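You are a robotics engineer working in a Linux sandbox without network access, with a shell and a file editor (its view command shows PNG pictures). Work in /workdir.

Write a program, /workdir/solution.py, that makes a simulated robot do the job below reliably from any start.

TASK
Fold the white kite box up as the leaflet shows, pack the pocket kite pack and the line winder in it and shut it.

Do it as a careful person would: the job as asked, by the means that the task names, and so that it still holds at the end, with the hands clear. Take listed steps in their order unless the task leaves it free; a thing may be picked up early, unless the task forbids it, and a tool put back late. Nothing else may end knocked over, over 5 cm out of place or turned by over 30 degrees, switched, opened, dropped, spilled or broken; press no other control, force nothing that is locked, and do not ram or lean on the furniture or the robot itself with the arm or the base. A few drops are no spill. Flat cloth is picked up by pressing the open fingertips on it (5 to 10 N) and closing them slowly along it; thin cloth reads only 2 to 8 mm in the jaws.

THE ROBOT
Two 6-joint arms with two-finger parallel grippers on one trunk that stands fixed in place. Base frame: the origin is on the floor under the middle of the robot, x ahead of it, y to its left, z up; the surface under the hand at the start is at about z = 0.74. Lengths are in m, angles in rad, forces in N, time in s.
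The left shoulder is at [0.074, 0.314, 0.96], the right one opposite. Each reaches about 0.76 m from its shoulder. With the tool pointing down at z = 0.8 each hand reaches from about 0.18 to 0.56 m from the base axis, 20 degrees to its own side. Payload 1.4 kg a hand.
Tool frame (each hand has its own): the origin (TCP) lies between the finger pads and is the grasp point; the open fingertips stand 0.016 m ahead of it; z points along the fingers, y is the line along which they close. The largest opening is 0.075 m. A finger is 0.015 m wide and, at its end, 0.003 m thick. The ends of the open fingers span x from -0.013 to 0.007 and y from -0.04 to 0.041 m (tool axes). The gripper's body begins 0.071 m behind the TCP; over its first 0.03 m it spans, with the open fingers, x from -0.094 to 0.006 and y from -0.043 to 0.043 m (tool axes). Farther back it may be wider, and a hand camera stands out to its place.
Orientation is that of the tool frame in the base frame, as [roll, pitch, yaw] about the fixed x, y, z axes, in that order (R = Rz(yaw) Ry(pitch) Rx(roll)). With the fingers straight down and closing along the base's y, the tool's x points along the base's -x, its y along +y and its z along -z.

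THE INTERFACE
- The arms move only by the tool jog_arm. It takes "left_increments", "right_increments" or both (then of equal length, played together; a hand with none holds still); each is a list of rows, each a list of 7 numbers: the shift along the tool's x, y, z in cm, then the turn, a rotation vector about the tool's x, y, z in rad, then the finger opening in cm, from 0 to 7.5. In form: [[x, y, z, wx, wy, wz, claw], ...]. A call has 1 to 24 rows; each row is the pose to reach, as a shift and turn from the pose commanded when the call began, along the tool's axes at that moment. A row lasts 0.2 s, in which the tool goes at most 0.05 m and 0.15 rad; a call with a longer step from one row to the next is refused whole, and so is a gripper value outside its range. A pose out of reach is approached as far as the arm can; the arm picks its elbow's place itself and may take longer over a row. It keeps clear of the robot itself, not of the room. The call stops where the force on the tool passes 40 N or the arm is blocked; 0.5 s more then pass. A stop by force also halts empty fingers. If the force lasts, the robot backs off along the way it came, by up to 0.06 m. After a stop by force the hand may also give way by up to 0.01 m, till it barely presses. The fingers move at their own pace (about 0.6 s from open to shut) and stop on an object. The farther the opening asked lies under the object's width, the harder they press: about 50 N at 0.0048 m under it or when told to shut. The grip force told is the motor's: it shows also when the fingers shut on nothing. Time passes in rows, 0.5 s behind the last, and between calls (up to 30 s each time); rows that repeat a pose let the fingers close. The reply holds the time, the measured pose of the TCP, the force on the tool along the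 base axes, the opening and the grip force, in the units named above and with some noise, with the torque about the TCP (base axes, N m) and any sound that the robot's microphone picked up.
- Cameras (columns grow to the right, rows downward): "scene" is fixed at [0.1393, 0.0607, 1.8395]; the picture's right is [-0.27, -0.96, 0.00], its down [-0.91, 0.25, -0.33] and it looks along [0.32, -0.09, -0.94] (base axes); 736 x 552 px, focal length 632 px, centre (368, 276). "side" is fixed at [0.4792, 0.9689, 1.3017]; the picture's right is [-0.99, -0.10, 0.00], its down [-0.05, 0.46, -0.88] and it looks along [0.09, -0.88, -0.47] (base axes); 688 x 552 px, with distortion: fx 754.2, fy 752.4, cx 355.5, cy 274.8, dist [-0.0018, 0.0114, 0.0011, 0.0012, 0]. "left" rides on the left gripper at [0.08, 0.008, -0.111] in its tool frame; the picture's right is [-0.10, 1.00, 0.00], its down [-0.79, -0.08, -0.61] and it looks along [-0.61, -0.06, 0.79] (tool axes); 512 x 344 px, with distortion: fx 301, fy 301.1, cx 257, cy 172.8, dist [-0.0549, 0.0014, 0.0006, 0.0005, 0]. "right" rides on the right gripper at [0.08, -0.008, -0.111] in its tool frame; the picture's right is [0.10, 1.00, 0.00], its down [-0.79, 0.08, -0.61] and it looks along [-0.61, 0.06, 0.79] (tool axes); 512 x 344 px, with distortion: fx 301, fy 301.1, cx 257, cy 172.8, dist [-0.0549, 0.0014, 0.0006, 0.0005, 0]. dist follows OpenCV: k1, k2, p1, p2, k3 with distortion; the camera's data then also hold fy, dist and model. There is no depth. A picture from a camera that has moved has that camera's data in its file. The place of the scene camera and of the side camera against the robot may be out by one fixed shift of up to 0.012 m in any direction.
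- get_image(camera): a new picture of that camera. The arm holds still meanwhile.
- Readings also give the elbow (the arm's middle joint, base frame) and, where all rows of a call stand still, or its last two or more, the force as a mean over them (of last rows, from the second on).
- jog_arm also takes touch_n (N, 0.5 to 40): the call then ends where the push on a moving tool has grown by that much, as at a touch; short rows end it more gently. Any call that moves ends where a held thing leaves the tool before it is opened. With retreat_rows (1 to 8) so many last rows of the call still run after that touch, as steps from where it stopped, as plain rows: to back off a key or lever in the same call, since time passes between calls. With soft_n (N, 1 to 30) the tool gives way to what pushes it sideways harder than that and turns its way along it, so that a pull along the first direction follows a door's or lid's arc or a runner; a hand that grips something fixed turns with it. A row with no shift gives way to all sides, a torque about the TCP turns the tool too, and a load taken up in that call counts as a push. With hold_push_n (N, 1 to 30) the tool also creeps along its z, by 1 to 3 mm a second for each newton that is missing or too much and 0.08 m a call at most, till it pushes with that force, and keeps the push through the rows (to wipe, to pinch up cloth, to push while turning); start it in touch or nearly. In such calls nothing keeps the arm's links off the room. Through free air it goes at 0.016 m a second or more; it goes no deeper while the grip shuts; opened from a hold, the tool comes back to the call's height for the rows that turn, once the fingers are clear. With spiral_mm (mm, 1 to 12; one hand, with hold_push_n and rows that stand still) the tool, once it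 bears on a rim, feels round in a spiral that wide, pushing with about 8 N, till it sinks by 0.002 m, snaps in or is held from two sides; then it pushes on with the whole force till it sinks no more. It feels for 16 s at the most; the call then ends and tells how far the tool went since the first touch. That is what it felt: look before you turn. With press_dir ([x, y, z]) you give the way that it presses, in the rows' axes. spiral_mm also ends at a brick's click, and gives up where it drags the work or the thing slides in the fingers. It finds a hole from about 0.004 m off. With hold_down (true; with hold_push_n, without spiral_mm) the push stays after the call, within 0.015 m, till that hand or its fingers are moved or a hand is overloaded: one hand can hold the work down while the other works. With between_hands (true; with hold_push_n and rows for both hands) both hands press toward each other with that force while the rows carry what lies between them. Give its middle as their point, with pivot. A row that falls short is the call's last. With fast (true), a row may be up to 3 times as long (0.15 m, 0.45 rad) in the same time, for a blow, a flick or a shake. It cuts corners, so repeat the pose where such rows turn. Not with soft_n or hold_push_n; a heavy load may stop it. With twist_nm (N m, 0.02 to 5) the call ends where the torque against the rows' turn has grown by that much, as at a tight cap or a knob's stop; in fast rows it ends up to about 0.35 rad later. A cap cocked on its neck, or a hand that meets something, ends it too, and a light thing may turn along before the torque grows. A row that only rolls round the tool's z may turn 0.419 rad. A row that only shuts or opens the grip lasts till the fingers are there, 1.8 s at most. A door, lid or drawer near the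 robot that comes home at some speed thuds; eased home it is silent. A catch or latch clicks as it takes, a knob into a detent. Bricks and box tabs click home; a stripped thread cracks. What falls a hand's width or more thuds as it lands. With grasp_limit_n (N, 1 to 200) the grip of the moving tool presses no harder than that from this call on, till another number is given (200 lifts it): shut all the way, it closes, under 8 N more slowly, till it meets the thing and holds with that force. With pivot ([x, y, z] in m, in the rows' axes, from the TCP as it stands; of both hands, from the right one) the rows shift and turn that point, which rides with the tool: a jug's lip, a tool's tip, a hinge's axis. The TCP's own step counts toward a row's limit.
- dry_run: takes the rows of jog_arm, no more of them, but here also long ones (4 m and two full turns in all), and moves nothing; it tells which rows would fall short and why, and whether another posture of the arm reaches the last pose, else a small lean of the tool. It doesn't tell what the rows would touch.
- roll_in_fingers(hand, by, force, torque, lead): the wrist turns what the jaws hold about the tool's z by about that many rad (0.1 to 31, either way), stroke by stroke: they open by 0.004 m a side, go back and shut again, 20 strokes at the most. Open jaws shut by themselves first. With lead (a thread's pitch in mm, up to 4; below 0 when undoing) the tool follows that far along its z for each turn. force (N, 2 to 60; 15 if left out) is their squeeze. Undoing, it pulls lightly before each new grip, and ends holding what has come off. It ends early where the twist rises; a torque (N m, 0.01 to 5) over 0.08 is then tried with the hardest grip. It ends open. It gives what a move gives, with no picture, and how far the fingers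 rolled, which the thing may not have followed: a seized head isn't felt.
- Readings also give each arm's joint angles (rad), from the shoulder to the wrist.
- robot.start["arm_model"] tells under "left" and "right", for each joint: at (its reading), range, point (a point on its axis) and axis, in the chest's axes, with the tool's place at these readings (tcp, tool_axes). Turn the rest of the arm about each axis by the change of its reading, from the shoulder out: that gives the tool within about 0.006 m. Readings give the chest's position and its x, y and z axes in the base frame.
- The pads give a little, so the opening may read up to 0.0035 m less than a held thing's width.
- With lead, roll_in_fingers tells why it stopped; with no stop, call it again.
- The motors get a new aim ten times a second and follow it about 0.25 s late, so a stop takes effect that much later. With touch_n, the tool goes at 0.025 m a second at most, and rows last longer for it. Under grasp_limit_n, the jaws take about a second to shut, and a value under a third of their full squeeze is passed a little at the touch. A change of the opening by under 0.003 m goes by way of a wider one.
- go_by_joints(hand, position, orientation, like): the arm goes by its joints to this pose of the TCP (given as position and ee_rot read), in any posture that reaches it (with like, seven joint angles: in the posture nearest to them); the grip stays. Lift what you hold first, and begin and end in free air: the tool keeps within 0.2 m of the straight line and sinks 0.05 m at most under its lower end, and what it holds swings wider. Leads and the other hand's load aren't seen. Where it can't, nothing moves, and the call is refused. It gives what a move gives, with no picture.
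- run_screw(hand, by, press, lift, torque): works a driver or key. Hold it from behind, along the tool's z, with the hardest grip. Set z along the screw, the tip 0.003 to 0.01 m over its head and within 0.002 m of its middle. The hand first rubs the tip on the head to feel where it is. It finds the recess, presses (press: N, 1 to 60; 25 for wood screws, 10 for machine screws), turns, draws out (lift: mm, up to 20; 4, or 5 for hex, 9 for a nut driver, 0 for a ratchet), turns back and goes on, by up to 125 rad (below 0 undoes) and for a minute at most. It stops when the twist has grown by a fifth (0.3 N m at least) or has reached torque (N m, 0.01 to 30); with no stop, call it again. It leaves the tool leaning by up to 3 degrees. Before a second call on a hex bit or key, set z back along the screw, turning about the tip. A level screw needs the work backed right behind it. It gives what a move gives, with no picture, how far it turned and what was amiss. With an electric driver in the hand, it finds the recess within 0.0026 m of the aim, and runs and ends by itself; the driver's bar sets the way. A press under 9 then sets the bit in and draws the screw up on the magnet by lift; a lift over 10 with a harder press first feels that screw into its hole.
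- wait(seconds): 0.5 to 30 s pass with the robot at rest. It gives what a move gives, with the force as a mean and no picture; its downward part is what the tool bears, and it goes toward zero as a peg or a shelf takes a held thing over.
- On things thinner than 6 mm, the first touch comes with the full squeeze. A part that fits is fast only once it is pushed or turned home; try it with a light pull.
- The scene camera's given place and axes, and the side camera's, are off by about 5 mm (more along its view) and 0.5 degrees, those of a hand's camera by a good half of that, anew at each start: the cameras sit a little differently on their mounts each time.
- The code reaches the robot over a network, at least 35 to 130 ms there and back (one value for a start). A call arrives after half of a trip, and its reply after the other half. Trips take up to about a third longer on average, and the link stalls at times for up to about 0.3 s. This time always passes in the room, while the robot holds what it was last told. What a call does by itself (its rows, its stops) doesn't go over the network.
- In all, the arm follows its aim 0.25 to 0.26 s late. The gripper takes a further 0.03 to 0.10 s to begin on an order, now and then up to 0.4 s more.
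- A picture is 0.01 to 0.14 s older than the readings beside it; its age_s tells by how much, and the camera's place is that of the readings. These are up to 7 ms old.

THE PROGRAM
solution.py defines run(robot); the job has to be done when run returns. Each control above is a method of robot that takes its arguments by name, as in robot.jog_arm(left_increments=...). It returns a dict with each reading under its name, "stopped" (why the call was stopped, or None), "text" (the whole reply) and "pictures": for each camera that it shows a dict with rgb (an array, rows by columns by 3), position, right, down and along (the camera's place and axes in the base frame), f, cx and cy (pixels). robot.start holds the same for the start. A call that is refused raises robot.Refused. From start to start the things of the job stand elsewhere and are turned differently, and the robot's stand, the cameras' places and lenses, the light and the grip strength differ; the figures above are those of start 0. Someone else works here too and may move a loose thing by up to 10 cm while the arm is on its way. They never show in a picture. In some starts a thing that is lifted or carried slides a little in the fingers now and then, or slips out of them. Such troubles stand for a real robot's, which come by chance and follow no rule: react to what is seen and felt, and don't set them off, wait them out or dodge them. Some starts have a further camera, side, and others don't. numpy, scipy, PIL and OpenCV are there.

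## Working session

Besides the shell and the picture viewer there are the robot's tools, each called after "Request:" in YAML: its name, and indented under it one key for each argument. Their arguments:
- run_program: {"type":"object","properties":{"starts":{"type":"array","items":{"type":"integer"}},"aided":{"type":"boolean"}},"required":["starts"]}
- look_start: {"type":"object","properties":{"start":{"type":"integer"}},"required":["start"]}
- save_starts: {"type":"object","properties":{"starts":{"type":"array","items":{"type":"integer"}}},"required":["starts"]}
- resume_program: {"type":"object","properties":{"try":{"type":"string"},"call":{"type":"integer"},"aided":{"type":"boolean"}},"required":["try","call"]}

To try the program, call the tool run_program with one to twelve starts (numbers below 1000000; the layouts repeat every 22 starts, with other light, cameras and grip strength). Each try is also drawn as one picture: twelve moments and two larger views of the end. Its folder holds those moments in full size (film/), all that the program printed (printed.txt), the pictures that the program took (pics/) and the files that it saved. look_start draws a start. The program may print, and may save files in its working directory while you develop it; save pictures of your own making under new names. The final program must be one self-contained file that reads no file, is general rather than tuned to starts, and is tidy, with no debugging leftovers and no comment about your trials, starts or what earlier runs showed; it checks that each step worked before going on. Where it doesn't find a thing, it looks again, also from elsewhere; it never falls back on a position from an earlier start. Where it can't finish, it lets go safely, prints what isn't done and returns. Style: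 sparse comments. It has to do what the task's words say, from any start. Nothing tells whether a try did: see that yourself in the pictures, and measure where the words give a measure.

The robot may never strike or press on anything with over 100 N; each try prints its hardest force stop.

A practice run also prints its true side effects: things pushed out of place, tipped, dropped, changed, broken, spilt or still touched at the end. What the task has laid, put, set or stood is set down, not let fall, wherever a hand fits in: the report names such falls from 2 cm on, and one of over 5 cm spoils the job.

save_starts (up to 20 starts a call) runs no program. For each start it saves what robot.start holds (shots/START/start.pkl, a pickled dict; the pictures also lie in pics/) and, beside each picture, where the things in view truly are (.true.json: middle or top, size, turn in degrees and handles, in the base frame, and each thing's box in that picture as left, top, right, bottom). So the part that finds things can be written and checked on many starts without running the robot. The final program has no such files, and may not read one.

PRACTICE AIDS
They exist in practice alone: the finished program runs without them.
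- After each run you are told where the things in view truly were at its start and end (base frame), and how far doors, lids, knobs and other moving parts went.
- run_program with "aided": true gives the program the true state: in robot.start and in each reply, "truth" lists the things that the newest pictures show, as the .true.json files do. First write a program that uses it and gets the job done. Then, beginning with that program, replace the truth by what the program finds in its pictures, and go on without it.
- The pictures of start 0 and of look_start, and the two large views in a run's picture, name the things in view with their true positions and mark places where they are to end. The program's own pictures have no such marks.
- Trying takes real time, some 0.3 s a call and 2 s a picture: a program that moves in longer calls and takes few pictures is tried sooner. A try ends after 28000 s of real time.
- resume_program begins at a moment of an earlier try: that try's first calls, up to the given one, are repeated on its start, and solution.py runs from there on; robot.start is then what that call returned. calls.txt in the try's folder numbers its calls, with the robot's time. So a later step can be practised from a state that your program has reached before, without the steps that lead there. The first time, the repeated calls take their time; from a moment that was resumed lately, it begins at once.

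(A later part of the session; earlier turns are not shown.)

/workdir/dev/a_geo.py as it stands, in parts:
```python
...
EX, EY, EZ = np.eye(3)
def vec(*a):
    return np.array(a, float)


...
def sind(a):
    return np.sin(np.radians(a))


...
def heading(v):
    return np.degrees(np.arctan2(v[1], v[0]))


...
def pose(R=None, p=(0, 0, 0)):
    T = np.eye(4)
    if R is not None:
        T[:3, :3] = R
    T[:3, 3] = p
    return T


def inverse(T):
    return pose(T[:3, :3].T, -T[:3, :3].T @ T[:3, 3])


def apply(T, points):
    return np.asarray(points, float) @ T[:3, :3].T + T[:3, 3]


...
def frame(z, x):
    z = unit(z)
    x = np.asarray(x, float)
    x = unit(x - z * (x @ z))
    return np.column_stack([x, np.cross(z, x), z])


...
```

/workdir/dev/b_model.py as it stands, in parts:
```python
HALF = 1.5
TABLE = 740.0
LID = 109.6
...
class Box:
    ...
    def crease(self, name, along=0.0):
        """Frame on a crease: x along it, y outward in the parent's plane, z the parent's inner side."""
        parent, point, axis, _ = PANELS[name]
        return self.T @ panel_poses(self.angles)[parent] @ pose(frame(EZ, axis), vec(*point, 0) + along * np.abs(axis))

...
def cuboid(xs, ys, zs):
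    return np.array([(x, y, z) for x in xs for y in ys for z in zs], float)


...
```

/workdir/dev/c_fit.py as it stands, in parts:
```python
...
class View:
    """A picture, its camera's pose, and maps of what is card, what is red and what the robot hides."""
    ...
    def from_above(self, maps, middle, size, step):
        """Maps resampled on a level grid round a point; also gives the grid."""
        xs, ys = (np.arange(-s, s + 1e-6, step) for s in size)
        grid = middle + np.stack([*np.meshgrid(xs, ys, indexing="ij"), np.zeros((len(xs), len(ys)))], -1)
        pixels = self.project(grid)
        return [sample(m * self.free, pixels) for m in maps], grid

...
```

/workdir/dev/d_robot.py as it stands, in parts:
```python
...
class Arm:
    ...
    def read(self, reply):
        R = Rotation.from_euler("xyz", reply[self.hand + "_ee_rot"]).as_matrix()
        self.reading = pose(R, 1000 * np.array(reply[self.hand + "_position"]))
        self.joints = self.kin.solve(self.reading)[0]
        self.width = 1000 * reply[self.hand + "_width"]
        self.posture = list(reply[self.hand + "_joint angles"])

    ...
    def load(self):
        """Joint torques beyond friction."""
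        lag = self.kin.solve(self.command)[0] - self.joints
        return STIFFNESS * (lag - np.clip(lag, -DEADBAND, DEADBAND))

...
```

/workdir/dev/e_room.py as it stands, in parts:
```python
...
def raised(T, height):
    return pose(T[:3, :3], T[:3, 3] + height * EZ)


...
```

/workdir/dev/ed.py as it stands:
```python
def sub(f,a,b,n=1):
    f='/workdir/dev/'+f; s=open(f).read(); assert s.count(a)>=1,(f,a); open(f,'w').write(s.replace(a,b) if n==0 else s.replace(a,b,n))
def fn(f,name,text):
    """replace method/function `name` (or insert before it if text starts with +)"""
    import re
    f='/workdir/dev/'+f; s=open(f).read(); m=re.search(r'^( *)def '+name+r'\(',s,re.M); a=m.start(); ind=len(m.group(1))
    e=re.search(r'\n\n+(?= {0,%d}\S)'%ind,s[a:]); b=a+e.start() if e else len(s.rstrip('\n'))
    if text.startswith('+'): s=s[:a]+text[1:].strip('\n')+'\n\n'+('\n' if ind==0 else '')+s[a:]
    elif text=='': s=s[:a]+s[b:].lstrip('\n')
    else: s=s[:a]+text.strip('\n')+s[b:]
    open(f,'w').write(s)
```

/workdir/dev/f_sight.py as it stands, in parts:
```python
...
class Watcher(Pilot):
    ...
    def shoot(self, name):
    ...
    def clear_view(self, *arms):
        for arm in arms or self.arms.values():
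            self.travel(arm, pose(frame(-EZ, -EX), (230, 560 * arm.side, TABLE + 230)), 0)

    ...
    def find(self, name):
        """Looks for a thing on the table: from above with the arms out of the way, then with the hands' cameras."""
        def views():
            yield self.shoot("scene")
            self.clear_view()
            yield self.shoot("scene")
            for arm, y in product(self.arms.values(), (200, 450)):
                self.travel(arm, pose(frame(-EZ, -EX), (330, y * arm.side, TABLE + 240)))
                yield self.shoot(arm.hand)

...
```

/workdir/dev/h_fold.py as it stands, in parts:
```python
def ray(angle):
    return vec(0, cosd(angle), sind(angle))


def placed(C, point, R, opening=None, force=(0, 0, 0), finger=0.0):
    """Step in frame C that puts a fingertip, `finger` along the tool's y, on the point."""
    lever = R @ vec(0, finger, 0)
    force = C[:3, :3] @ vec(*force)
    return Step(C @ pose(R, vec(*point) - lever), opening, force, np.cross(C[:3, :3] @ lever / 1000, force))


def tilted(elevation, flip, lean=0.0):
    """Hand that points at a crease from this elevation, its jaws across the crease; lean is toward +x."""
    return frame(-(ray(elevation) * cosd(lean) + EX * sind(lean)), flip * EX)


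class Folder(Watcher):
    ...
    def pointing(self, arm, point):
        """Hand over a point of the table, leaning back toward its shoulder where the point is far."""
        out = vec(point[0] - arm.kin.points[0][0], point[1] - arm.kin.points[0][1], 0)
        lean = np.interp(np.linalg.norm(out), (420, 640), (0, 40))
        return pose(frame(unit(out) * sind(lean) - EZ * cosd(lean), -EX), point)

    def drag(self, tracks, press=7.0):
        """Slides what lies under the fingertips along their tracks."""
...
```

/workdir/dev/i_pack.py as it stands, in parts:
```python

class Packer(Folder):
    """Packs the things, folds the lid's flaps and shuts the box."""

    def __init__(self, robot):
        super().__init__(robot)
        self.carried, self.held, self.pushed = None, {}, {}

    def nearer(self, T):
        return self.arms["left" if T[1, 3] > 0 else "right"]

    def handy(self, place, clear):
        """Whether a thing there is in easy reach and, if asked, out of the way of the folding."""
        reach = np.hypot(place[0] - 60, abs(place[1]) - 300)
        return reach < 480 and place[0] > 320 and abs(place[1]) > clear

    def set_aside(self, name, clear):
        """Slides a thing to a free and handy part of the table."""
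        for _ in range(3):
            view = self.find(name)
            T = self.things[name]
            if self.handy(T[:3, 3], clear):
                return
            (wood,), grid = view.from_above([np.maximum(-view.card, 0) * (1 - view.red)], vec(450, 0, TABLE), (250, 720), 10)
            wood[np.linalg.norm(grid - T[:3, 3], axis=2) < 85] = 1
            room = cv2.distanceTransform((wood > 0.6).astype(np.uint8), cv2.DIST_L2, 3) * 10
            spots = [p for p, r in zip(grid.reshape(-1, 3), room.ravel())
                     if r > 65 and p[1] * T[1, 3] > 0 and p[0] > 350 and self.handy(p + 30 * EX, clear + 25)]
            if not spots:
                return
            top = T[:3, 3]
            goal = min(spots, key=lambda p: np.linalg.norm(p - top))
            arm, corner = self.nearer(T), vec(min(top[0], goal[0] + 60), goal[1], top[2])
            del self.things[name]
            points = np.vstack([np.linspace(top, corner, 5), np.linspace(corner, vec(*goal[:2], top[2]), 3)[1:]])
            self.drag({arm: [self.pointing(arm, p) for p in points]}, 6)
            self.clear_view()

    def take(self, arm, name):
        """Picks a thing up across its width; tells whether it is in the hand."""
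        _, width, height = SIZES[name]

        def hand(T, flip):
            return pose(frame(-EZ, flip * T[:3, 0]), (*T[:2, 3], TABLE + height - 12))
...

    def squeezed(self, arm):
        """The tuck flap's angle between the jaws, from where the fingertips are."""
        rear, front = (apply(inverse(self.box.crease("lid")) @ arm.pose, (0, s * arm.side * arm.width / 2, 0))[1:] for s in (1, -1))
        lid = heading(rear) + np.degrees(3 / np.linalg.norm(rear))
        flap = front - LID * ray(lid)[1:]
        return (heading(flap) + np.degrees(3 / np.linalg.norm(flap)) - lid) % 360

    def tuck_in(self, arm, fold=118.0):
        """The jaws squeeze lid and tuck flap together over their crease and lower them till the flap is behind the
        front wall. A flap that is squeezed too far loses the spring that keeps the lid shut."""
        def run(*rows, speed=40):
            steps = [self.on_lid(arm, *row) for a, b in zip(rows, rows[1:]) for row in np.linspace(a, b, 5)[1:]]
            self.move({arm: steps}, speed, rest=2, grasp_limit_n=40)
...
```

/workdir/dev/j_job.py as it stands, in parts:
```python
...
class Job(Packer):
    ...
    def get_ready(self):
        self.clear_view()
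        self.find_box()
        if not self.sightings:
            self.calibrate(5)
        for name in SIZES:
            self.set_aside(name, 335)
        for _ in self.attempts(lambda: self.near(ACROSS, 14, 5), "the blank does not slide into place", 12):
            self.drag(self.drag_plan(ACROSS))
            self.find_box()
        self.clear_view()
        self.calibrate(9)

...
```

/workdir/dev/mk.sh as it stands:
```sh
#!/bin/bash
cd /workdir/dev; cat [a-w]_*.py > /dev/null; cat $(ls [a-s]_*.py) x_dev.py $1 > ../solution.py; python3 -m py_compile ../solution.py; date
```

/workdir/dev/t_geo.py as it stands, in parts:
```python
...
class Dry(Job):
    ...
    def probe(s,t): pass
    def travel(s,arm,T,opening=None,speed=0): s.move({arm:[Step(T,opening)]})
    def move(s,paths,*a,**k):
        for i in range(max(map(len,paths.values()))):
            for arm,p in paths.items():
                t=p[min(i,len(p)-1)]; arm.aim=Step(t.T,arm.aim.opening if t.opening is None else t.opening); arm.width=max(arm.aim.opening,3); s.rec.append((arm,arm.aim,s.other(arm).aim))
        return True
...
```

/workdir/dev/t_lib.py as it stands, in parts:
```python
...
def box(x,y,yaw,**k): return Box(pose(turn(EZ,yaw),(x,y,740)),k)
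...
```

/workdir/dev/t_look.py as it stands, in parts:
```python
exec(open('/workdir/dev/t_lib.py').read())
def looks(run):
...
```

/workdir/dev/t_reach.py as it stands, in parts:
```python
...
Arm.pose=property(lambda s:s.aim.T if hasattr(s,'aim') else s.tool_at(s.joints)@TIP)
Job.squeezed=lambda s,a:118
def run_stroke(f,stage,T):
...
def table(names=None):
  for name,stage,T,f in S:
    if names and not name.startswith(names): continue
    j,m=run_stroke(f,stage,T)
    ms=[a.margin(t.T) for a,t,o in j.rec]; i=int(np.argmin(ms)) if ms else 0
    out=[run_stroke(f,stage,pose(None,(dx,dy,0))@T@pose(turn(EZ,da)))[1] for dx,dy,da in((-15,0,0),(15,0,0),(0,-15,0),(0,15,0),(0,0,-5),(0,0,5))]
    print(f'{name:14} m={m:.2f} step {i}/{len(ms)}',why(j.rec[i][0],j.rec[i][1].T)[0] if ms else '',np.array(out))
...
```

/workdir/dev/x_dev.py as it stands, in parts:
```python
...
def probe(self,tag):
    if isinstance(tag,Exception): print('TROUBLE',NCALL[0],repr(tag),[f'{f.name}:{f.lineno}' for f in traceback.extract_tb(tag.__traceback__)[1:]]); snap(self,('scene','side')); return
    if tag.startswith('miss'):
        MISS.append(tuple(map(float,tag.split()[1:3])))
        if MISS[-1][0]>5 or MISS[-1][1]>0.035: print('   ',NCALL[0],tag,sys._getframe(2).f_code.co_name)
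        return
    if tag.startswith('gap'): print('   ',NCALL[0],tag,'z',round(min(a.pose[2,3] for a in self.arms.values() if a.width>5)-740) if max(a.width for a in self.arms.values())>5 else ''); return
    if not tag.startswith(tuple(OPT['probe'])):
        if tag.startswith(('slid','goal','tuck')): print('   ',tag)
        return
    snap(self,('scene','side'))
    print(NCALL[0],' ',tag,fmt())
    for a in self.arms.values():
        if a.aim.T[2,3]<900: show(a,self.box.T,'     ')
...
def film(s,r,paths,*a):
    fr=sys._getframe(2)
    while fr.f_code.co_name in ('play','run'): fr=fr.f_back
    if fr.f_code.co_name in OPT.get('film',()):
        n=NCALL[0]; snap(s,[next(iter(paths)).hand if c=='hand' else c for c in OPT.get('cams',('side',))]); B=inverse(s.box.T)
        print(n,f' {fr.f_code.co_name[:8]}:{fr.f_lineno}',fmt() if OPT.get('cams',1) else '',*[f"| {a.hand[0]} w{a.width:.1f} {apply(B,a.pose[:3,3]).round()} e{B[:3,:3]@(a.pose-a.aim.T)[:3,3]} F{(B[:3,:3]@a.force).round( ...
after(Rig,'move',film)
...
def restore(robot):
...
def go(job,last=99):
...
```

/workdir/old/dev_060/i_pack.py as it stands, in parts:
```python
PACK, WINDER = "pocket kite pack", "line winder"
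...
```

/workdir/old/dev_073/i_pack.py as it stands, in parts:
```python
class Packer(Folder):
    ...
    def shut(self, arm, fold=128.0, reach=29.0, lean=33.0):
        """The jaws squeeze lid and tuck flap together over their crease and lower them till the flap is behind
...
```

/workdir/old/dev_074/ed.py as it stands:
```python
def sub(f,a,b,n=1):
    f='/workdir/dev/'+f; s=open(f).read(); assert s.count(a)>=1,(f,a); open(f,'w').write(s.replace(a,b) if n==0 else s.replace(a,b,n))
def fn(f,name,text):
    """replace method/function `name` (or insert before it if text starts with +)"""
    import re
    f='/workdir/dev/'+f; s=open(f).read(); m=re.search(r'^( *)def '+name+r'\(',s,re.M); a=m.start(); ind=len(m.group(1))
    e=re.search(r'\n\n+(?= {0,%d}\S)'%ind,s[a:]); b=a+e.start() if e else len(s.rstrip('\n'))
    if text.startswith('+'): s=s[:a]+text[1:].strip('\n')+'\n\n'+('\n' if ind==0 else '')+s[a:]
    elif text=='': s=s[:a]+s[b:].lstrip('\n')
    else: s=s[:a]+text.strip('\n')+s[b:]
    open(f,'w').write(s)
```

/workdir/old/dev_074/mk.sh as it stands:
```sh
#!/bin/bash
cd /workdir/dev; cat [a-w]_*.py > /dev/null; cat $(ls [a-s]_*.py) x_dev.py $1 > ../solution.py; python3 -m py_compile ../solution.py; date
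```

View /workdir/v/a.png

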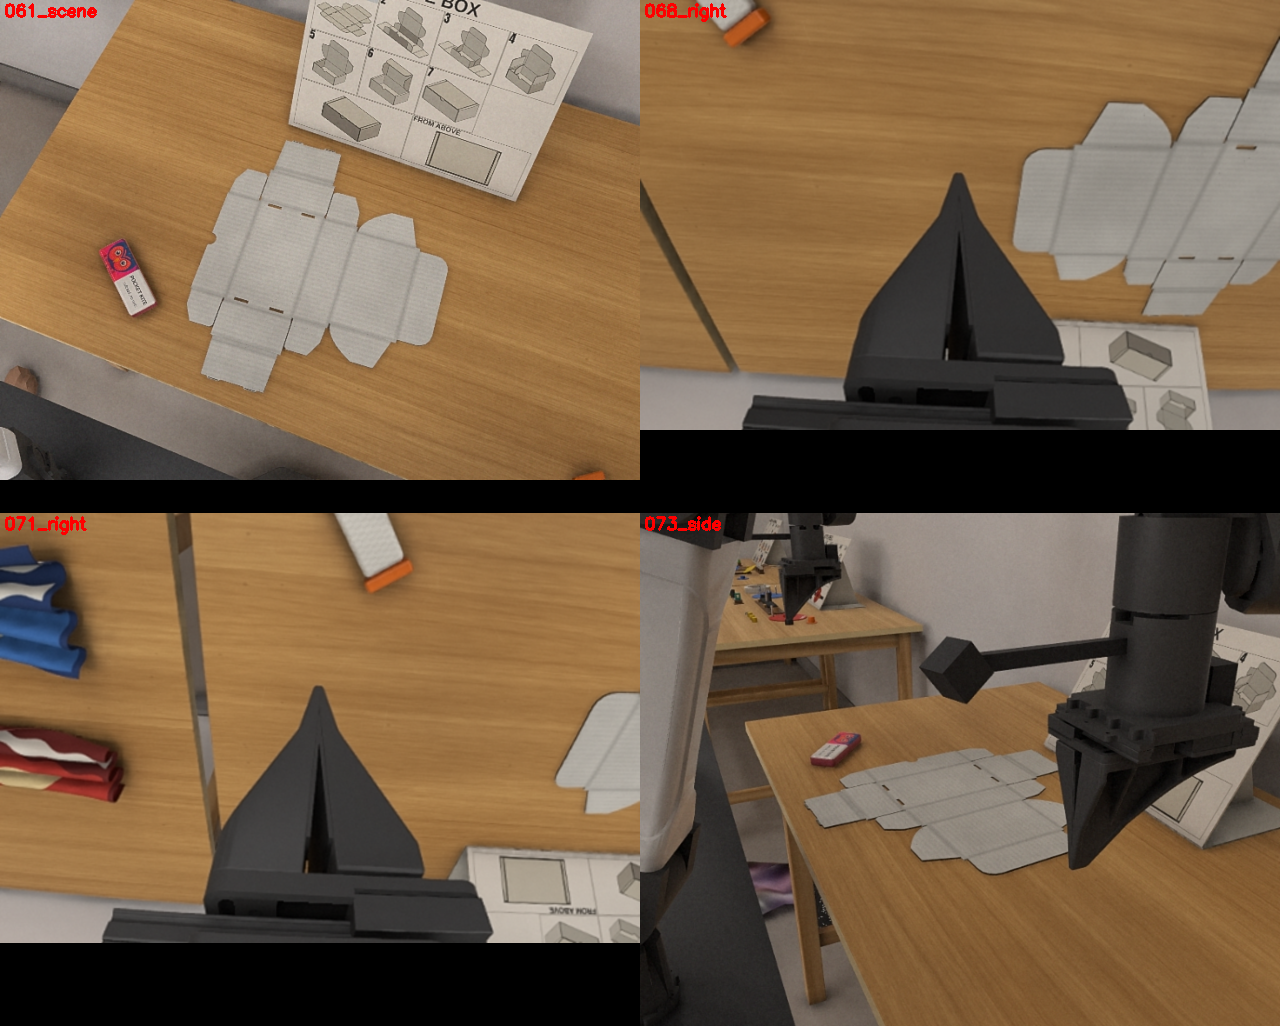

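```bash
cd /workdir && sed -n 1,262p dev/c_fit.py
```

```text
def sample(image, pixels):
    if not pixels.size:
        return np.zeros(pixels.shape[:-1], image.dtype)
    grid = pixels.reshape(len(pixels), -1, 2).astype(np.float32)
    return cv2.remap(image, grid, None, cv2.INTER_LINEAR).reshape(pixels.shape[:-1])


class View:
    """A picture, its camera's pose, and maps of what is card, what is red and what the robot hides."""

    def __init__(self, data):
        self.T = pose(frame(data["along"], data["right"]), 1000 * np.array(data["position"]))
        self.f = vec(data["f"], data.get("fy", data["f"]))
        self.centre = vec(data["cx"], data["cy"]) - 0.5
        self.dist = np.array(data.get("dist", np.zeros(5)), float)
        r, g, b = cv2.split(cv2.GaussianBlur(np.asarray(data["rgb"], np.float32), (0, 0), 0.6) + 6)
        warm, cool = np.log(r / g), np.log(b / r)
        wood = (warm > 0.15) & (warm < 0.6) & (cool < -0.55) & (r > 60)
        if wood.sum() < 500:
            wood = cool <= np.percentile(cool, 5)
        lit = np.clip(4 * r / np.median(r[wood]) - 1.2, 0, 1)
        self.card = np.clip((cool - np.median(cool[wood]) - 0.45) / 0.2, -1, 1) * lit
        red = (r + b - 2 * g) / (r + g + b)
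        self.red = np.clip((red - np.median(red[wood]) / 2 - 0.04) / 0.07, 0, 1) * lit
        self.blue = b + 14
        self.free = np.zeros(b.shape, np.float32)
        self.free[2:-2, 2:-2] = 1

    def pixels(self, local):
        """Pixels of points given in the camera's own frame."""
        xy = np.clip(local[..., :2] / np.maximum(local[..., 2:], 1.0), -8, 8)
        k1, k2, p1, p2, k3 = self.dist
        x, y = xy[..., 0], xy[..., 1]
        r2 = np.minimum(x * x + y * y, 2.0)
        gain = 1 + r2 * (k1 + r2 * (k2 + r2 * k3))
        out = np.stack([x * gain + 2 * p1 * x * y + p2 * (r2 + 2 * x * x),
                        y * gain + p1 * (r2 + 2 * y * y) + 2 * p2 * x * y], -1)
        return out * self.f + self.centre

    def project(self, points):
        return self.pixels(apply(inverse(self.T), points))

    def hide(self, points, border=0):
        local = apply(inverse(self.T), points)
        if (local[:, 2] > 15).sum() > 2:
            hull = cv2.convexHull(self.pixels(local[local[:, 2] > 15]).astype(np.int32))
            cv2.fillConvexPoly(self.free, hull, 0)
            cv2.polylines(self.free, [hull], True, 0, 2 * border + 1)

    def from_above(self, maps, middle, size, step):
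        """Maps resampled on a level grid round a point; also gives the grid."""
        xs, ys = (np.arange(-s, s + 1e-6, step) for s in size)
        grid = middle + np.stack([*np.meshgrid(xs, ys, indexing="ij"), np.zeros((len(xs), len(ys)))], -1)
        pixels = self.project(grid)
        return [sample(m * self.free, pixels) for m in maps], grid

    def edges(self, poses, chosen=slice(None)):
        """Edges that run from light card to dark: rim index, point, direction to the dark, and whether on the outline."""
        index, eye = np.arange(len(RIM_PANEL))[chosen], self.T[:3, 3]
        T = np.array(poses)[RIM_PANEL[index]]
        point, out = (np.einsum("nij,nj->ni", T[:, :3, :3], a[index]) for a in (RIM_POINT, RIM_NORMAL))
        point += T[:, :3, 3]
        depth = np.linalg.norm(eye - point, axis=1, keepdims=True)
        face, cut = (((eye - point) * a).sum(1, keepdims=True) / depth for a in (T[:, :3, 2], out))
        front = np.sign(face) * T[:, :3, 2]
        away = (out * np.abs(face) - front * cut) / np.hypot(face, cut)
        pixel = depth / self.f[0]
        inner, outer = first_hit(poses, eye, np.vstack([point - (1 + pixel) * away, point + (2 + 2 * pixel) * away])).reshape(2, -1)
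        seen = np.minimum(inner, outer) > 1 - (5 + 3 * pixel[:, 0]) / depth[:, 0] / np.maximum(np.abs(face[:, 0]), 0.25)
        dark = (RIM_ACROSS[index] < 0) & (cut[:, 0] > 0.4) & ~RIM_SLOT[index]
        near = seen & np.isfinite(inner) & (np.isinf(outer) | dark | (RIM_SLOT[index] & (np.abs(face[:, 0]) > 0.6)))
        far = seen & dark & np.isfinite(outer)
        return (np.r_[index[near], index[far]], np.vstack([(point + HALF * front)[near], (point - HALF * front)[far]]),
                np.vstack([away[near], -away[far]]), np.r_[(np.isinf(outer) & ~RIM_SLOT[index])[near], np.zeros(far.sum(), bool)])

    def drops(self, points, away, reach):
        """How sharply the blue falls along each direction, by offset in pixels; also the pixels to a mm."""
        pixels = self.project(points)
        direction = self.project(points + away) - pixels
        scale = np.linalg.norm(direction, axis=1) + 1e-6
        offsets = np.arange(-reach - 1, reach + 1.01, 0.5)
        line = pixels[:, None] + offsets[:, None] * (direction / scale[:, None])[:, None]
        blue = sample(self.blue, line) + 1
        drop = (blue[:, :-4] - blue[:, 4:]) / np.maximum(blue[:, :-4], blue[:, 4:])
        usable = (sample(self.free, line) > 0.99).all(1) & (apply(inverse(self.T), points)[:, 2] > 40)
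        return offsets[2:-2], drop, scale, usable

    def matches(self, poses, reach, chosen):
        """Edges found in the picture: rim index, response to a twist (pixels), offset (pixels), share found."""
        index, points, away, _ = self.edges(poses, chosen)
        offsets, drop, scale, usable = self.drops(points, away, reach)
        rows = np.arange(len(index))
        best = np.clip((np.minimum(drop, 0.3 + 0.2 * drop) * (1 - 0.4 * (offsets / reach) ** 2)).argmax(1), 1, len(offsets) - 2)
        before, peak, after = (drop[rows, best + k] for k in (-1, 0, 1))
        offset = offsets[best] + np.clip(0.25 * (after - before) / np.maximum(2 * peak - before - after, 1e-3), -0.5, 0.5)
        found = usable & (peak > 0.12)
        twist = np.hstack([np.cross(points, away), away]) * scale[:, None]
        return index[found], twist[found], offset[found], index[usable]


def twist_of(point, axis):
    """Twist of a turn by one degree."""
    return np.radians(np.r_[axis, np.cross(point, axis)])


def shifted(T, x):
    """T moved by three turns (degrees) and three shifts in its own frame."""
    return T @ pose(rotvec(np.radians(x[:3])), x[3:])


def own_twists(T):
    return np.array([twist_of(T[:3, 3], a) for a in T[:3, :3].T] + [np.r_[0, 0, 0, a] for a in T[:3, :3].T]).T


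def fit(views, box, slack, camera_slack, reaches, chosen=slice(None)):
    """Fits the box and the cameras to the pictures' edges. slack gives the spread of what may change: "turn" and
    "shift" of the box, creases by name. Returns the box, the matrix of certainty and the edges that agree."""
    names = [name for name in slack if name in PANELS]
    spread = np.r_[slack.get("turn", 1e-3), [slack.get("shift", 1e-3)] * 2, [slack[n] for n in names],
                   np.tile(np.repeat(camera_slack, 3), len(views))]
    x, first, homes, count = np.zeros(len(spread)), box, [view.T for view in views], 3 + len(names)
    for reach in reaches:
        poses = box.poses()
        twists = np.column_stack([own_twists(box.T)[:, 2:5]] + [twist_of(C[:3, 3], C[:3, 0]) for C in map(box.crease, names)])
        rows, offsets, used, tried = [], [], [], []
        for k, view in enumerate(views):
            index, twist, offset, usable = view.matches(poses, reach, chosen)
            J = np.zeros((len(index), len(x)))
            J[:, :count] = twist @ twists * np.array([RIM_MOVED[n][index] for n in ["base"] * 3 + names]).T
            J[:, count + 6 * k:count + 6 * k + 6] = -twist @ own_twists(view.T)
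            for store, value in zip((rows, offsets, used, tried), (J, offset, index, usable)):
                store.append(value)
        J, offset, step = np.vstack(rows), np.concatenate(offsets), np.zeros(len(x))
        for tolerance in reach / 5 * vec(3, 2, 1, 1):
            weight = 0.5 / (1 + ((offset - J @ step) / tolerance) ** 2) ** 2 / max(1, reach / 4) ** 2
            certainty = J.T @ (weight[:, None] * J) + np.diag(spread ** -2)
            step = np.linalg.solve(certainty, J.T @ (weight * offset) - x / spread ** 2)
        x += step
        box = Box(shifted(first.T, np.r_[0, 0, x[:3], 0]), first.bent({n: first.angle(n) + d for n, d in zip(names, x[3:])}).angles)
        for view, home, move in zip(views, homes, x[count:].reshape(-1, 6)):
            view.T = shifted(home, move)
    agree = np.concatenate(used)[np.abs(offset - J @ step) < 1.3]
    return box, certainty, [np.bincount(RIM_PANEL[a], minlength=len(NAMES)) for a in (agree, np.concatenate(tried))]


def aim_camera(view, box):
    """Finds the camera's pose from the flat blank. Returns how certain it is, or None."""
    index, points, away, keep = view.edges(box.poses())
    keep &= np.arange(len(index)) % 2 == 0
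    gap = np.linalg.norm(points[keep] - view.T[:3, 3], axis=1, keepdims=True) / 70
    card = cv2.GaussianBlur(view.card * view.free, (0, 0), 2)
    turns = Rotation.from_rotvec(np.radians(list(product(np.arange(-10, 10.1), np.arange(-10, 10.1), (-6, -3, 0, 3, 6))))).as_matrix()
    inner, outer = (sample(card, view.pixels(apply(inverse(view.T), points[keep] + s * gap * away[keep]) @ turns)).sum(1) for s in (-1, 1))
    view.T = view.T @ pose(turns[(inner - outer).argmax()])
    _, certainty, (agree, tried) = fit([view], box, {}, (20, 50), (14, 10, 6, 4, 3, 3))
    return certainty[3:, 3:] if agree.sum() > max(80, 0.55 * tried.sum()) else None


def search(view, box, shift, spin, chosen=slice(None)):
    """Slides and turns the box till its outline parts card from wood best."""
    _, points, away, outline = view.edges(box.poses(), chosen)
    step = max(4.0, shift / 12)
    stride = max(1, outline.sum() // 120)
    points, away = points[outline][::stride], away[outline][::stride]
    card = cv2.GaussianBlur(view.card * view.free, (0, 0), step / 4)
    shifts = np.array([(x, y, 0) for x, y in product(np.arange(-shift, shift + 0.1, step), repeat=2)])
    best = (-np.inf, box)
    for angle in np.arange(-spin, spin + 0.1, step / 2):
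        T = about(box.T[:3, 3], EZ, angle)
        inner, outer = (sample(card, view.project(apply(T, points + s * step * away) + shifts[:, None])).sum(1) for s in (-1, 1))
        score = (inner - outer) * (1 - 0.1 * np.linalg.norm(shifts, axis=1) / shift - 0.1 * abs(angle) / spin)
        if score.max() > best[0]:
            best = (score.max(), Box(pose(None, shifts[score.argmax()]) @ T @ box.T, box.angles))
    return best[1]


def support(views, box, chosen):
    """How clearly the pictures show these edges where the box would have them."""
    poses, total = box.poses(), 0.0
    for view in views:
        _, points, away, outline = view.edges(poses, chosen)
        _, drop, scale, usable = view.drops(points, away, 2)
        inner, outer = (sample(view.card, view.project(points + s * away / scale[:, None])) for s in (-3, 4))
        colour = np.minimum(inner, 0) - 0.5 * outline * np.maximum(outer, 0)
        total += (usable * (np.minimum(drop.max(1), 0.35) / 0.35 - 0.4 + 0.6 * colour)).sum()
    return total


def scan(views, box, name, low, high, shown):
    """The angle of one crease that the pictures bear out best."""
    C = inverse(box.crease(name))
    lever = max(np.linalg.norm(apply(C @ T, np.c_[o, np.zeros(len(o))])[:, 1:], axis=1).max()
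                for n, T, o in zip(NAMES, box.poses(), OUTLINES) if n in carried(name))
    angles = np.arange(low, high, np.clip(260 / lever, 1.5, 4))
    scores = [support(views, box.bent({name: a}), RIM_MOVED[name] & shown) - 0.03 * abs(a - box.angle(name)) for a in angles]
    return box.bent({name: angles[np.argmax(scores)]})


def track(views, box, ranges, latched, shift=24, spin=8):
    """Follows the box after a stroke; ranges names the creases that it has worked, with the angles they may have."""
    ears = [(part, side) for part in ("front ear", "back ear") for side in latched]
    fixed = ears + [name for side in latched for name in carried(("outer", side))]
    shown = ~np.isin(RIM_PANEL, [NAMES.index(name) for name in ears]) & ~(RIM_SLOT & np.isin(np.sign(RIM_POINT[:, 0]), list(latched)))
    steady = shown & ~np.any([RIM_MOVED[name] for name in ranges] + [~shown], 0)
    for span in sorted({(shift, spin), (24, 8)}, reverse=True):
        box = search(views[0], box, *span)
    loose = {name: 5 for name in NAMES[1:] if abs(box.angle(name)) > 3 and name not in fixed}
    if box.angle("back") > 40:
        loose.setdefault("lid", 1.5)
    box = fit(views, box, {"turn": 3, "shift": 6, **{n: 6 for n in ("front", "back", "lid") if abs(box.angle(n)) > 3 and n not in ranges}},
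              (0.03, 0.2), (8, 5), steady)[0]
    for name, (low, high) in ranges.items():
        box = scan(views, box, name, low, high, shown)
    slack = {"turn": 2, "shift": 4, **loose, **{name: 4 for name in ranges}}
    box, _, (agree, tried) = fit(views, box, slack, (0.1, 0.6), (6, 4, 3, 3), shown)
    return box, agree.sum() / (tried.sum() + 20)


def lid_gap(view, box):
    """Height of the dark wedge that a camera at the side sees between the rim and the front of the lid."""
    side = np.sign(apply(inverse(box.T), view.T[:3, 3])[0])

    def blue(us, vs, zs):
        return sample(view.blue, view.project(apply(box.T, cuboid(us, vs, zs)))).reshape(len(us) * len(vs), -1)

    lid = np.percentile(blue(np.linspace(-60, 60, 9), np.linspace(-30, 40, 7), (62,)), 70)
    return (np.median(blue((82 * side,), np.arange(-48, -30, 2), np.arange(59, 77)), 0) < 0.72 * lid).sum()


def match_shape(maps, grid, paint, radius, yaws):
    """Place and turn at which the weights that paint gives for (u, v) fit the maps best, and how well (1 = fully)."""
    step = grid[1, 0, 0] - grid[0, 0, 0]
    count = int(radius / step)
    x, y = np.meshgrid(*[step * np.arange(-count, count + 1)] * 2, indexing="ij")
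    best = (-np.inf, None)
    for yaw in yaws:
        weights = paint(x * cosd(yaw) + y * sind(yaw), y * cosd(yaw) - x * sind(yaw), yaw)
        parts = [cv2.matchTemplate(m, w.astype(np.float32), cv2.TM_CCORR) for m, w in zip(maps, weights)]
        score = 0.6 * np.min(parts, 0) + 0.4 * np.mean(parts, 0)
        i, j = np.unravel_index(score.argmax(), score.shape)
        if score[i, j] > best[0]:
            best = (score[i, j], pose(turn(EZ, yaw), grid[i + count, j + count]))
    return best


def find_blank(view):
    shape = np.zeros((600, 600), np.uint8)
    for outline in OUTLINES:
        cv2.fillPoly(shape, [np.round(outline + (300, 220)).astype(np.int32)], 1)
    core, halo = (f(shape, np.ones((37, 37), np.uint8)) for f in (cv2.erode, cv2.dilate))
    bands = ((shape - core) / (shape - core).sum() - (halo - shape) / (halo - shape).sum()).astype(np.float32) * 25 / 2
    maps, grid = view.from_above([view.card], vec(480, 50, TABLE + 3), (500, 750), 5)
    score, T = match_shape(maps, grid, lambda u, v, _: [sample(bands, np.stack([u + 300, v + 300], -1))], 280, range(0, 360, 5))
    return Box(T @ pose(None, (0, -80, -3))) if score > 0.4 else None


PACK, WINDER = "pocket kite pack", "line winder"
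SIZES = {PACK: vec(130, 46, 19), WINDER: vec(116, 44, 17)}
```

```bash
cd /workdir && cat dev/t_lib.py | head -30; cat > dev/t_table.py <<'E'
exec(open('/workdir/dev/t_lib.py').read())
import json
tiles=[]
for k in range(22):
    st=pickle.load(open(f'/workdir/shots/{k}/start.pkl','rb')); acc=None
    for cam in ('right','left','scene'):
        d=st['pictures'][cam]; v=View(d); rgb=np.asarray(d['rgb'],'f4')
        m,grid=v.from_above([rgb[...,2],rgb[...,1],rgb[...,0]],vec(500,0,TABLE),(300,800),5); im=np.stack(m,-1)
        ok=(im.sum(2)>(0 if acc is None else 150))&(apply(inverse(v.T),grid.reshape(-1,3))[:,2].reshape(im.shape[:2])>60)
        acc=np.where(ok[...,None],im,0 if acc is None else acc)
    im=acc[::-1,::-1].astype('u1').copy()
    for y in (-340,340): cv2.line(im,(160-y//5,0),(160-y//5,121),(255,0,0),1)
    cv2.line(im,(0,60+(500-300)//5),(321,100),(255,0,0),1)
    cv2.putText(im,str(k),(2,12),0,.5,(0,0,255),1); tiles.append(im)
tiles+=[tiles[0]*0]*2
cv2.imwrite('/workdir/v/a.png',np.vstack([np.hstack(tiles[i:i+4]) for i in range(0,24,4)]))
E
python3 dev/t_table.py
```

```text
import pickle,sys,glob
for f in sorted(glob.glob('/workdir/dev/[a-s]_*.py')): exec(open(f).read())
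np.set_printoptions(precision=2,suppress=True,linewidth=170)
st=pickle.load(open('/workdir/shots/11/start.pkl','rb'))
class Fake: start=st
ARM={h:Arm(st,h) for h in HANDS}
L,R=ARM['left'],ARM['right']
def marg(arm,T): return arm.kin.solve(T@inverse(TIP))[1]
def why(arm,T):
    q,m=arm.kin.solve(T@inverse(TIP)); return np.degrees(q).round(),round(m,2)
def box(x,y,yaw,**k): return Box(pose(turn(EZ,yaw),(x,y,740)),k)
def skin(width=0):
    """points on the gripper, fingertip frame"""
    pts=[]
    prof=[(0,-7,8,3),(-35,-30,9,7.5),(-72,-58,9,24),(-91,-94,9,24)]
    for z in np.arange(0,-92,-7.):
        x0,x1,t=[np.interp(-z,[-p[0] for p in prof],[p[i] for p in prof]) for i in (1,2,3)]
        for x in np.linspace(x0,x1,4):
            for s in (1,-1): pts+=[(x,s*(width/2+t),z),(x,s*width/2,z)]
    pts+=[(x,y,z) for x in np.linspace(-94,7,6) for y in np.linspace(-45,45,5) for z in (-86,-115)]
    pts+=[(-44+34*cosd(a),34*sind(a),z) for a in range(0,360,45) for z in (-140,-170,-200,-230)]
    pts+=[(88+x,y,-132+z) for x in (-22,22) for y in (-25,25) for z in (-22,22)]+[(x,0,-140) for x in (10,35,60)]
    return np.array(pts)
def gap(b,T,pts):
    P=apply(T,pts); return min(b.distance(P).min(),P[:,2].min()-740)
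```

View /workdir/v/a.png

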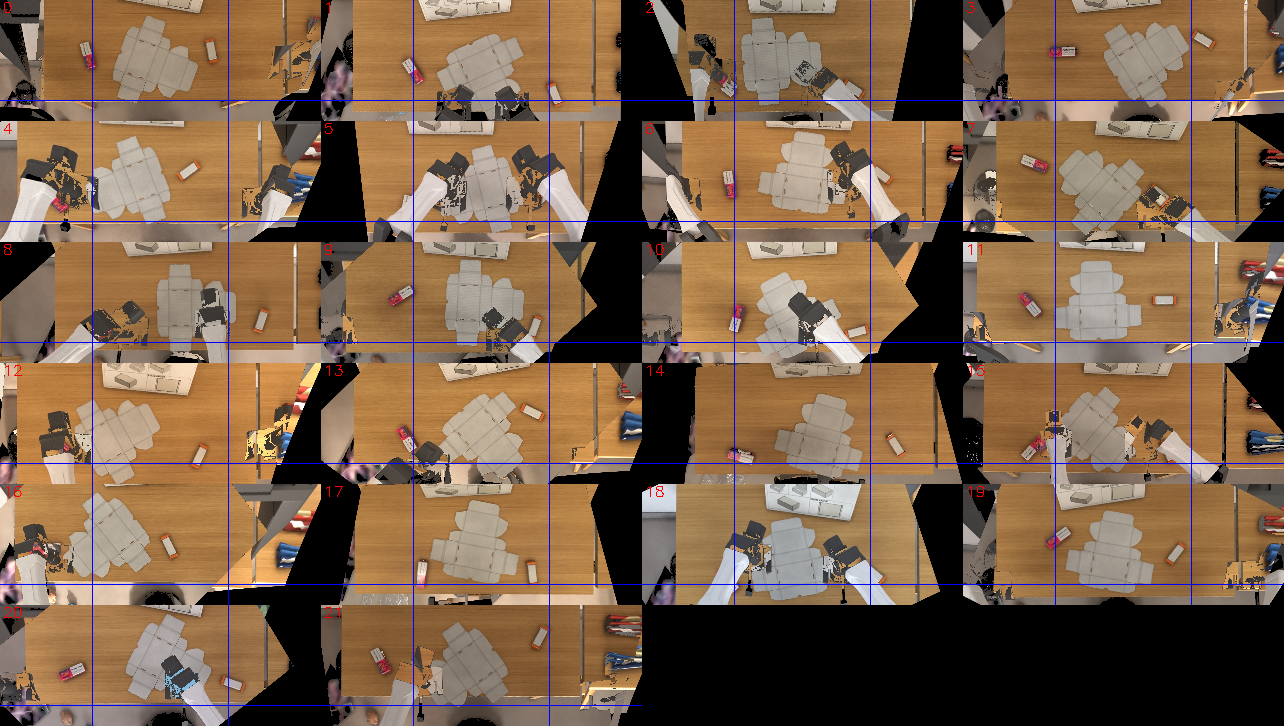

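```bash
cd /workdir
python3 - <<'E'
exec(open('/workdir/dev/ed.py').read())
sub('f_sight.py','product(self.arms.values(), (200, 450)):\n                self.travel(arm, pose(frame(-EZ, -EX), (330, y * arm.side, TABLE + 240)))',
 'product(sorted(self.arms.values(), key=lambda arm: arm.side * (1 if name == WINDER else -1)), (560, 280)):\n                self.travel(arm, pose(frame(-EZ, -EX), (230, y * arm.side, TABLE + 230)), 0)')
fn('i_pack.py','set_aside','''
    def set_aside(self, name, clear):
        """Slides a thing to a free and handy part of the table."""
        for _ in range(4):
            view = self.find(name)
            top, arm = self.things[name][:3, 3], self.nearer(self.things[name])
            if self.handy(top, clear):
                return
            self.clear_view(arm)
            wood = 0
            for view in (view, self.shoot(arm.hand)):
                (seen,), grid = view.from_above([np.maximum(-view.card, 0) * (1 - view.red)], vec(450, 0, TABLE), (250, 720), 10)
                wood = np.maximum(wood, seen)
            wood[np.linalg.norm(grid - top, axis=2) < 85] = 1
            room = cv2.distanceTransform((wood > 0.6).astype(np.uint8), cv2.DIST_L2, 3) * 10
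            spots = [(np.linalg.norm(p - top) - 2 * min(r, 85), *p[:2]) for p, r in zip(grid.reshape(-1, 3), room.ravel())
                     if r > 55 and p[1] * top[1] > 0 and p[0] > 370 and self.handy(p + 30 * EX, clear + 25)]
            if not spots:
                return
            goal = vec(*min(spots)[1:], top[2])
            corner = vec(np.clip(top[0], goal[0] - 20, goal[0] + 60), *goal[1:])
            del self.things[name]
            points = np.vstack([np.linspace(top, corner, 5), np.linspace(corner, goal, 3)[1:]])
            self.drag({arm: [self.pointing(arm, p) for p in points]}, 6)
            self.clear_view()
        self.find(name)
''')
sub('j_job.py','self.set_aside(name, 335)','self.set_aside(name, 325)')
fn('i_pack.py','on_lid','''
    def on_lid(self, arm, angle, elevation, opening, gap=0.0, press=0.0, push=0.0):
        """The rear finger on the lid, near the tuck flap's crease; push is the front finger's force."""
        side, ahead, lean = -arm.side, ray(angle + 90), np.interp(angle, (48, 76), (33, 18))
        point = (LID - REAR) * ray(angle) - (gap + HALF) * ahead + 6 * sind(lean) * ray(elevation)
        force = press * ahead + push * ray(angle + 200)
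        return placed(self.box.crease("lid"), point, tilted(elevation, side, lean * side), opening, force, -side * opening / 2)
''')
fn('i_pack.py','squeezed','''
    def squeezed(self, arm):
        """The tuck flap's angle between the jaws, from where the fingertips' corners are."""
        def slope(points):
            return max(heading(p) % 360 + np.degrees(HALF / np.linalg.norm(p)) for p in points)

        hand = inverse(self.box.crease("lid")) @ arm.pose
        rear, front = (apply(hand, cuboid((-6, 6), (s * arm.side * arm.width / 2,), (0,)))[:, 1:] for s in (1, -1))
        lid = slope(rear)
        self.probe(f"est {lid:.0f}")
        return slope(front - LID * ray(lid)[1:]) - lid
''')
fn('i_pack.py','tuck_in','''
    def tuck_in(self, arm, fold=110.0):
        """The jaws squeeze lid and tuck flap together over their crease and lower them till the flap is behind the
        front wall. A flap that is squeezed too far loses the spring that keeps the lid shut."""
        def run(*rows, speed=40):
            self.move({arm: [self.on_lid(arm, *row) for row in rows]}, speed, rest=2, grasp_limit_n=40)

        def astride(angle, fold, slack=0.0):
            span = REAR * ray(0) + FRONT * ray(fold)
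            opening = np.linalg.norm(span) + 3.5 + slack
            return angle, max(angle - 90 + heading(span[1:]), -14), opening, slack / 2, (angle - first) / 18, max(fold - free, 0) / 16

        first, free = self.box.angle("lid"), self.box.angle("tuck")
        low = min(first + 8, 46)
        self.travel(arm, raised(self.on_lid(arm, *astride(first, free, 12)).T, 38), 75)
        run(astride(first, free, 12), speed=70)
        run(astride(first, free, 4), *(astride(low, f) for f in np.linspace(free + 12, fold, 4)))
        aim = fold
        for angle in (low, 52, 58, 65, 72):
            found = self.squeezed(arm)
            self.probe(f"tuck {found:.0f}")
            if abs(found - fold) > 5:
                aim += np.clip(fold - found, -9, 9)
            run(astride(angle, aim))
        self.probe(f"tuck {self.squeezed(arm):.0f}")
        now = astride(72, aim)
        run(*np.linspace(now, (78, 8, 52, 0, 2, 0), 4)[1:], (82, 4, 58, 0, 2.2), (86, 0, 64, 0, 2.5), speed=30)
        return True
''')
sub('i_pack.py','\n\n\nclass Packer','\nREAR, FRONT = 32.0, 38.0\n\n\nclass Packer')
sub('t_reach.py','lambda s,a:118','lambda s,a:110')
E
grep -n "^LID\|LID =\|def cuboid\|def heading" -A2 dev/a_geo.py dev/b_model.py | head -20; head -5 dev/i_pack.py; python3 dev/t_reach.py shut; cat dev/t_geo.py | cut -c1-220
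```

```text
dev/a_geo.py:37:def heading(v):
dev/a_geo.py-38-    return np.degrees(np.arctan2(v[1], v[0]))
dev/a_geo.py-39-
--
dev/b_model.py:5:LID = 109.6
dev/b_model.py-6-
dev/b_model.py-7-
--
dev/b_model.py:142:def cuboid(xs, ys, zs):
dev/b_model.py-143-    return np.array([(x, y, z) for x in xs for y in ys for z in zs], float)
dev/b_model.py-144-


REAR, FRONT = 32.0, 38.0


[[-148.  -88.    2.  -88.    2. -118.]
 [ 173.  118.  175.   88.  178.  118.]]
shut           m=0.34 step 0/23 [ 32.  38.  66.  68.  54. -51.] [0.39 0.28 0.34 0.34 0.44 0.24]
exec(open('/workdir/dev/t_lib.py').read())
def short(n): return n if isinstance(n,str) else ''.join(w[0] for w in n[0].split())+'+-'[n[1]<0]
def gaps(b,T,w,skip=()):
    pts=skin(w); P=apply(T,pts); out=[(P[:,2].min()-740,'table',pts[P[:,2].argmin()])]
    for n,Tp,o in zip(NAMES,b.poses(),OUTLINES):
        if n in skip: continue
        p=apply(inverse(Tp),P); e=np.roll(o,-1,0)-o; d=p[:,None,:2]-o; d-=e*np.clip((d*e).sum(2)/(e*e).sum(1),0,1)[...,None]
        D=np.sqrt(np.where(inside(o,p),0,(d*d).sum(2).min(1))+p[:,2]**2)-HALF; out.append((D.min(),short(n),pts[D.argmin()]))
    return sorted(out,key=lambda r:r[0])
class Rob:
    start=st
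    def wait(s,**k): return None
class Dry(Job):
    def __init__(s,b):
        super().__init__(Rob()); s.box=b; s.rec=[]
        for a in s.arms.values(): a.aim=Step(s.rest_pose(a),0)
    def note(s,r): pass
    def probe(s,t): pass
    def travel(s,arm,T,opening=None,speed=0): s.move({arm:[Step(T,opening)]})
    def move(s,paths,*a,**k):
        for i in range(max(map(len,paths.values()))):
            for arm,p in paths.items():
                t=p[min(i,len(p)-1)]; arm.aim=Step(t.T,arm.aim.opening if t.opening is None else t.opening); arm.width=max(arm.aim.opening,3); s.rec.append((arm,arm.aim,s.other(arm).aim))
        return True
    def report(s,skip=(),near=12,only=None):
        for i,(arm,t,o) in enumerate(s.rec):
            if only is not None and i not in only: continue
            g=gaps(s.box,t.T,t.opening,skip); bg=ball_gap(arm_balls(arm,t.T,t.opening),arm_balls(s.other(arm),o.T,o.opening))
            print(i,arm.hand[0],apply(inverse(s.box.T),t.T[:3,3]).round(),f'm{arm.margin(t.T):.2f}',f'mate{bg:.0f}' if bg<70 else '',*[f'{n}:{d:.0f}@{p.round().astype(int).tolist()}' for d,n,p in g if d<near])
def mk(x,y,yaw,front=0,back=0,ears=(0,0,0,0),**k):
    b=box(x,y,yaw,front=front,back=back,**k); b.angles.update(dict(zip([('front ear',1),('back ear',1),('front ear',-1),('back ear',-1)],ears))); return b
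```

```bash
cd /workdir && python3 - <<'E'
exec(open('/workdir/dev/ed.py').read())
sub('x_dev.py',"('slid','goal','tuck')","('slid','tuck','est')")
sub('x_dev.py',"w{a.width:.1f} {apply","w{a.width:.1f}/{a.aim.opening:.0f} g{s.reply[a.hand+'_finger_force']:.1f} {apply")
E
cat > dev/e2.py <<'E'
def run(robot):
    OPT.update(cap=900, probe=('pressed',), film=('tuck_in',), cams=('side','scene'), tries=1)
    go(restore(robot))
E
dev/mk.sh e2.py
```

```text
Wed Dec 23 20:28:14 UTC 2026
```

Request:
resume_program:
  try: "074_start36"
  call: 526
  aided: true

```text
start 36: the program ran to its end; ended at 1249 s after 71 calls; force stops 1, the hardest at 40 N; side effects: none; picture: runs/075_start36/film.png
truly, at the start (base frame, m): white kite box middle [0.373, -0.082, 0.741], turned -105.0 degrees; pocket kite pack middle [0.343, 0.305, 0.749], turned -106.0 degrees; white kite box inside top [0.377, -0.083, 0.743], turned -105.0 degrees; line winder middle [0.399, -0.467, 0.748], turned 33.0 degrees; white kite box right back ear middle [0.425, -0.215, 0.741], turned to 0.0 degrees (shut 90.0, open 0.0); white kite box right wall top middle [0.333, -0.233, 0.741], turned to 0.0 degrees (shut 90.0, open 0.0); white kite box right outer wall middle [0.342, -0.201, 0.741], turned to -0.0 degrees (shut 90.0, open 0.0); white kite box right inner wall middle [0.325, -0.264, 0.741], turned to 0.0 degrees (shut 90.0, open 0.0); white kite box right lid wing middle [0.512, -0.226, 0.741], turned to 0.0 degrees (shut 90.0, open 0.0); white kite box right front ear middle [0.262, -0.171, 0.741], turned to -0.0 degrees (shut 90.0, open 0.0); white kite box back wall middle [0.456, -0.104, 0.741], turned to -0.0 degrees (shut 90.0, open 0.0); white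 kite box left front ear middle [0.321, 0.051, 0.741], turned to -0.0 degrees (shut 90.0, open 0.0); white kite box lid middle [0.538, -0.126, 0.741], turned to -0.0 degrees (shut 90.0, open 0.0); white kite box front wall middle [0.29, -0.06, 0.741], turned to 0.0 degrees (shut 90.0, open 0.0); white kite box left outer wall middle [0.404, 0.037, 0.741], turned to -0.0 degrees (shut 90.0, open 0.0); white kite box left wall top middle [0.413, 0.069, 0.741], turned to 0.0 degrees (shut 90.0, open 0.0)
truly, at the end (base frame, m): white kite box middle [0.408, -0.004, 0.741], turned -89.0 degrees; white kite box right wall top middle [0.411, -0.094, 0.801], turned to 80.2 degrees (shut 90.0, open 0.0); white kite box left wall top middle [0.406, 0.087, 0.801], turned to 80.2 degrees (shut 90.0, open 0.0); white kite box right front ear middle [0.376, -0.095, 0.772], turned to 89.5 degrees (shut 90.0, open 0.0); white kite box right outer wall middle [0.411, -0.097, 0.771], turned to 89.6 degrees (shut 90.0, open 0.0); white kite box right lid wing middle [0.411, -0.085, 0.777], turned to 91.6 degrees (shut 90.0, open 0.0); white kite box right inner wall middle [0.411, -0.09, 0.773], turned to 99.0 degrees (shut 90.0, open 0.0); white kite box left outer wall middle [0.406, 0.09, 0.771], turned to 89.6 degrees (shut 90.0, open 0.0); white kite box left front ear middle [0.371, 0.086, 0.772], turned to 89.5 degrees (shut 90.0, open 0.0); white kite box left lid wing middle [0.407, 0.078, 0.777], turned to 90.7 degrees (shut 90.0, open 0.0); white kite box left inner wall middle [0.406, 0.083, 0.773], turned to 99.0 degrees (shut 90.0, open 0.0); white kite box lid middle [0.409, -0.004, 0.798], turned to 91.0 degrees (shut 90.0, open 0.0); white kite box tuck flap middle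 [0.354, -0.005, 0.77], turned to 88.4 degrees (shut 90.0, open 0.0); white kite box front wall middle [0.349, -0.005, 0.771], turned to 83.5 degrees (shut 90.0, open 0.0); white kite box back wall middle [0.464, -0.002, 0.771], turned to 91.3 degrees (shut 90.0, open 0.0)
truly, parts that move: white kite box right back ear turns from 90 (shut) to 0 (open) degrees: 0 at the start, -6.1 to 151.4 on the way, 89.5 at the end; white kite box right wall top turns from 90 (shut) to 0 (open) degrees: 0 at the start, -0.1 to 97.6 on the way, 80.2 at the end; white kite box right outer wall turns from 90 (shut) to 0 (open) degrees: -0 at the start, -0.2 to 91.3 on the way, 89.6 at the end; white kite box right inner wall turns from 90 (shut) to 0 (open) degrees: 0 at the start, -0.6 to 113 on the way, 99 at the end; white kite box right lid wing turns from 90 (shut) to 0 (open) degrees: 0 at the start, 0 to 160 on the way, 91.6 at the end; white kite box right front ear turns from 90 (shut) to 0 (open) degrees: -0 at the start, -29.9 to 149.1 on the way, 89.5 at the end; white kite box back wall turns from 90 (shut) to 0 (open) degrees: -0 at the start, -0.1 to 138.7 on the way, 91.3 at the end; white kite box left front ear turns from 90 (shut) to 0 (open) degrees: -0 at the start, -29.9 to 157 on the way, 89.5 at the end
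```

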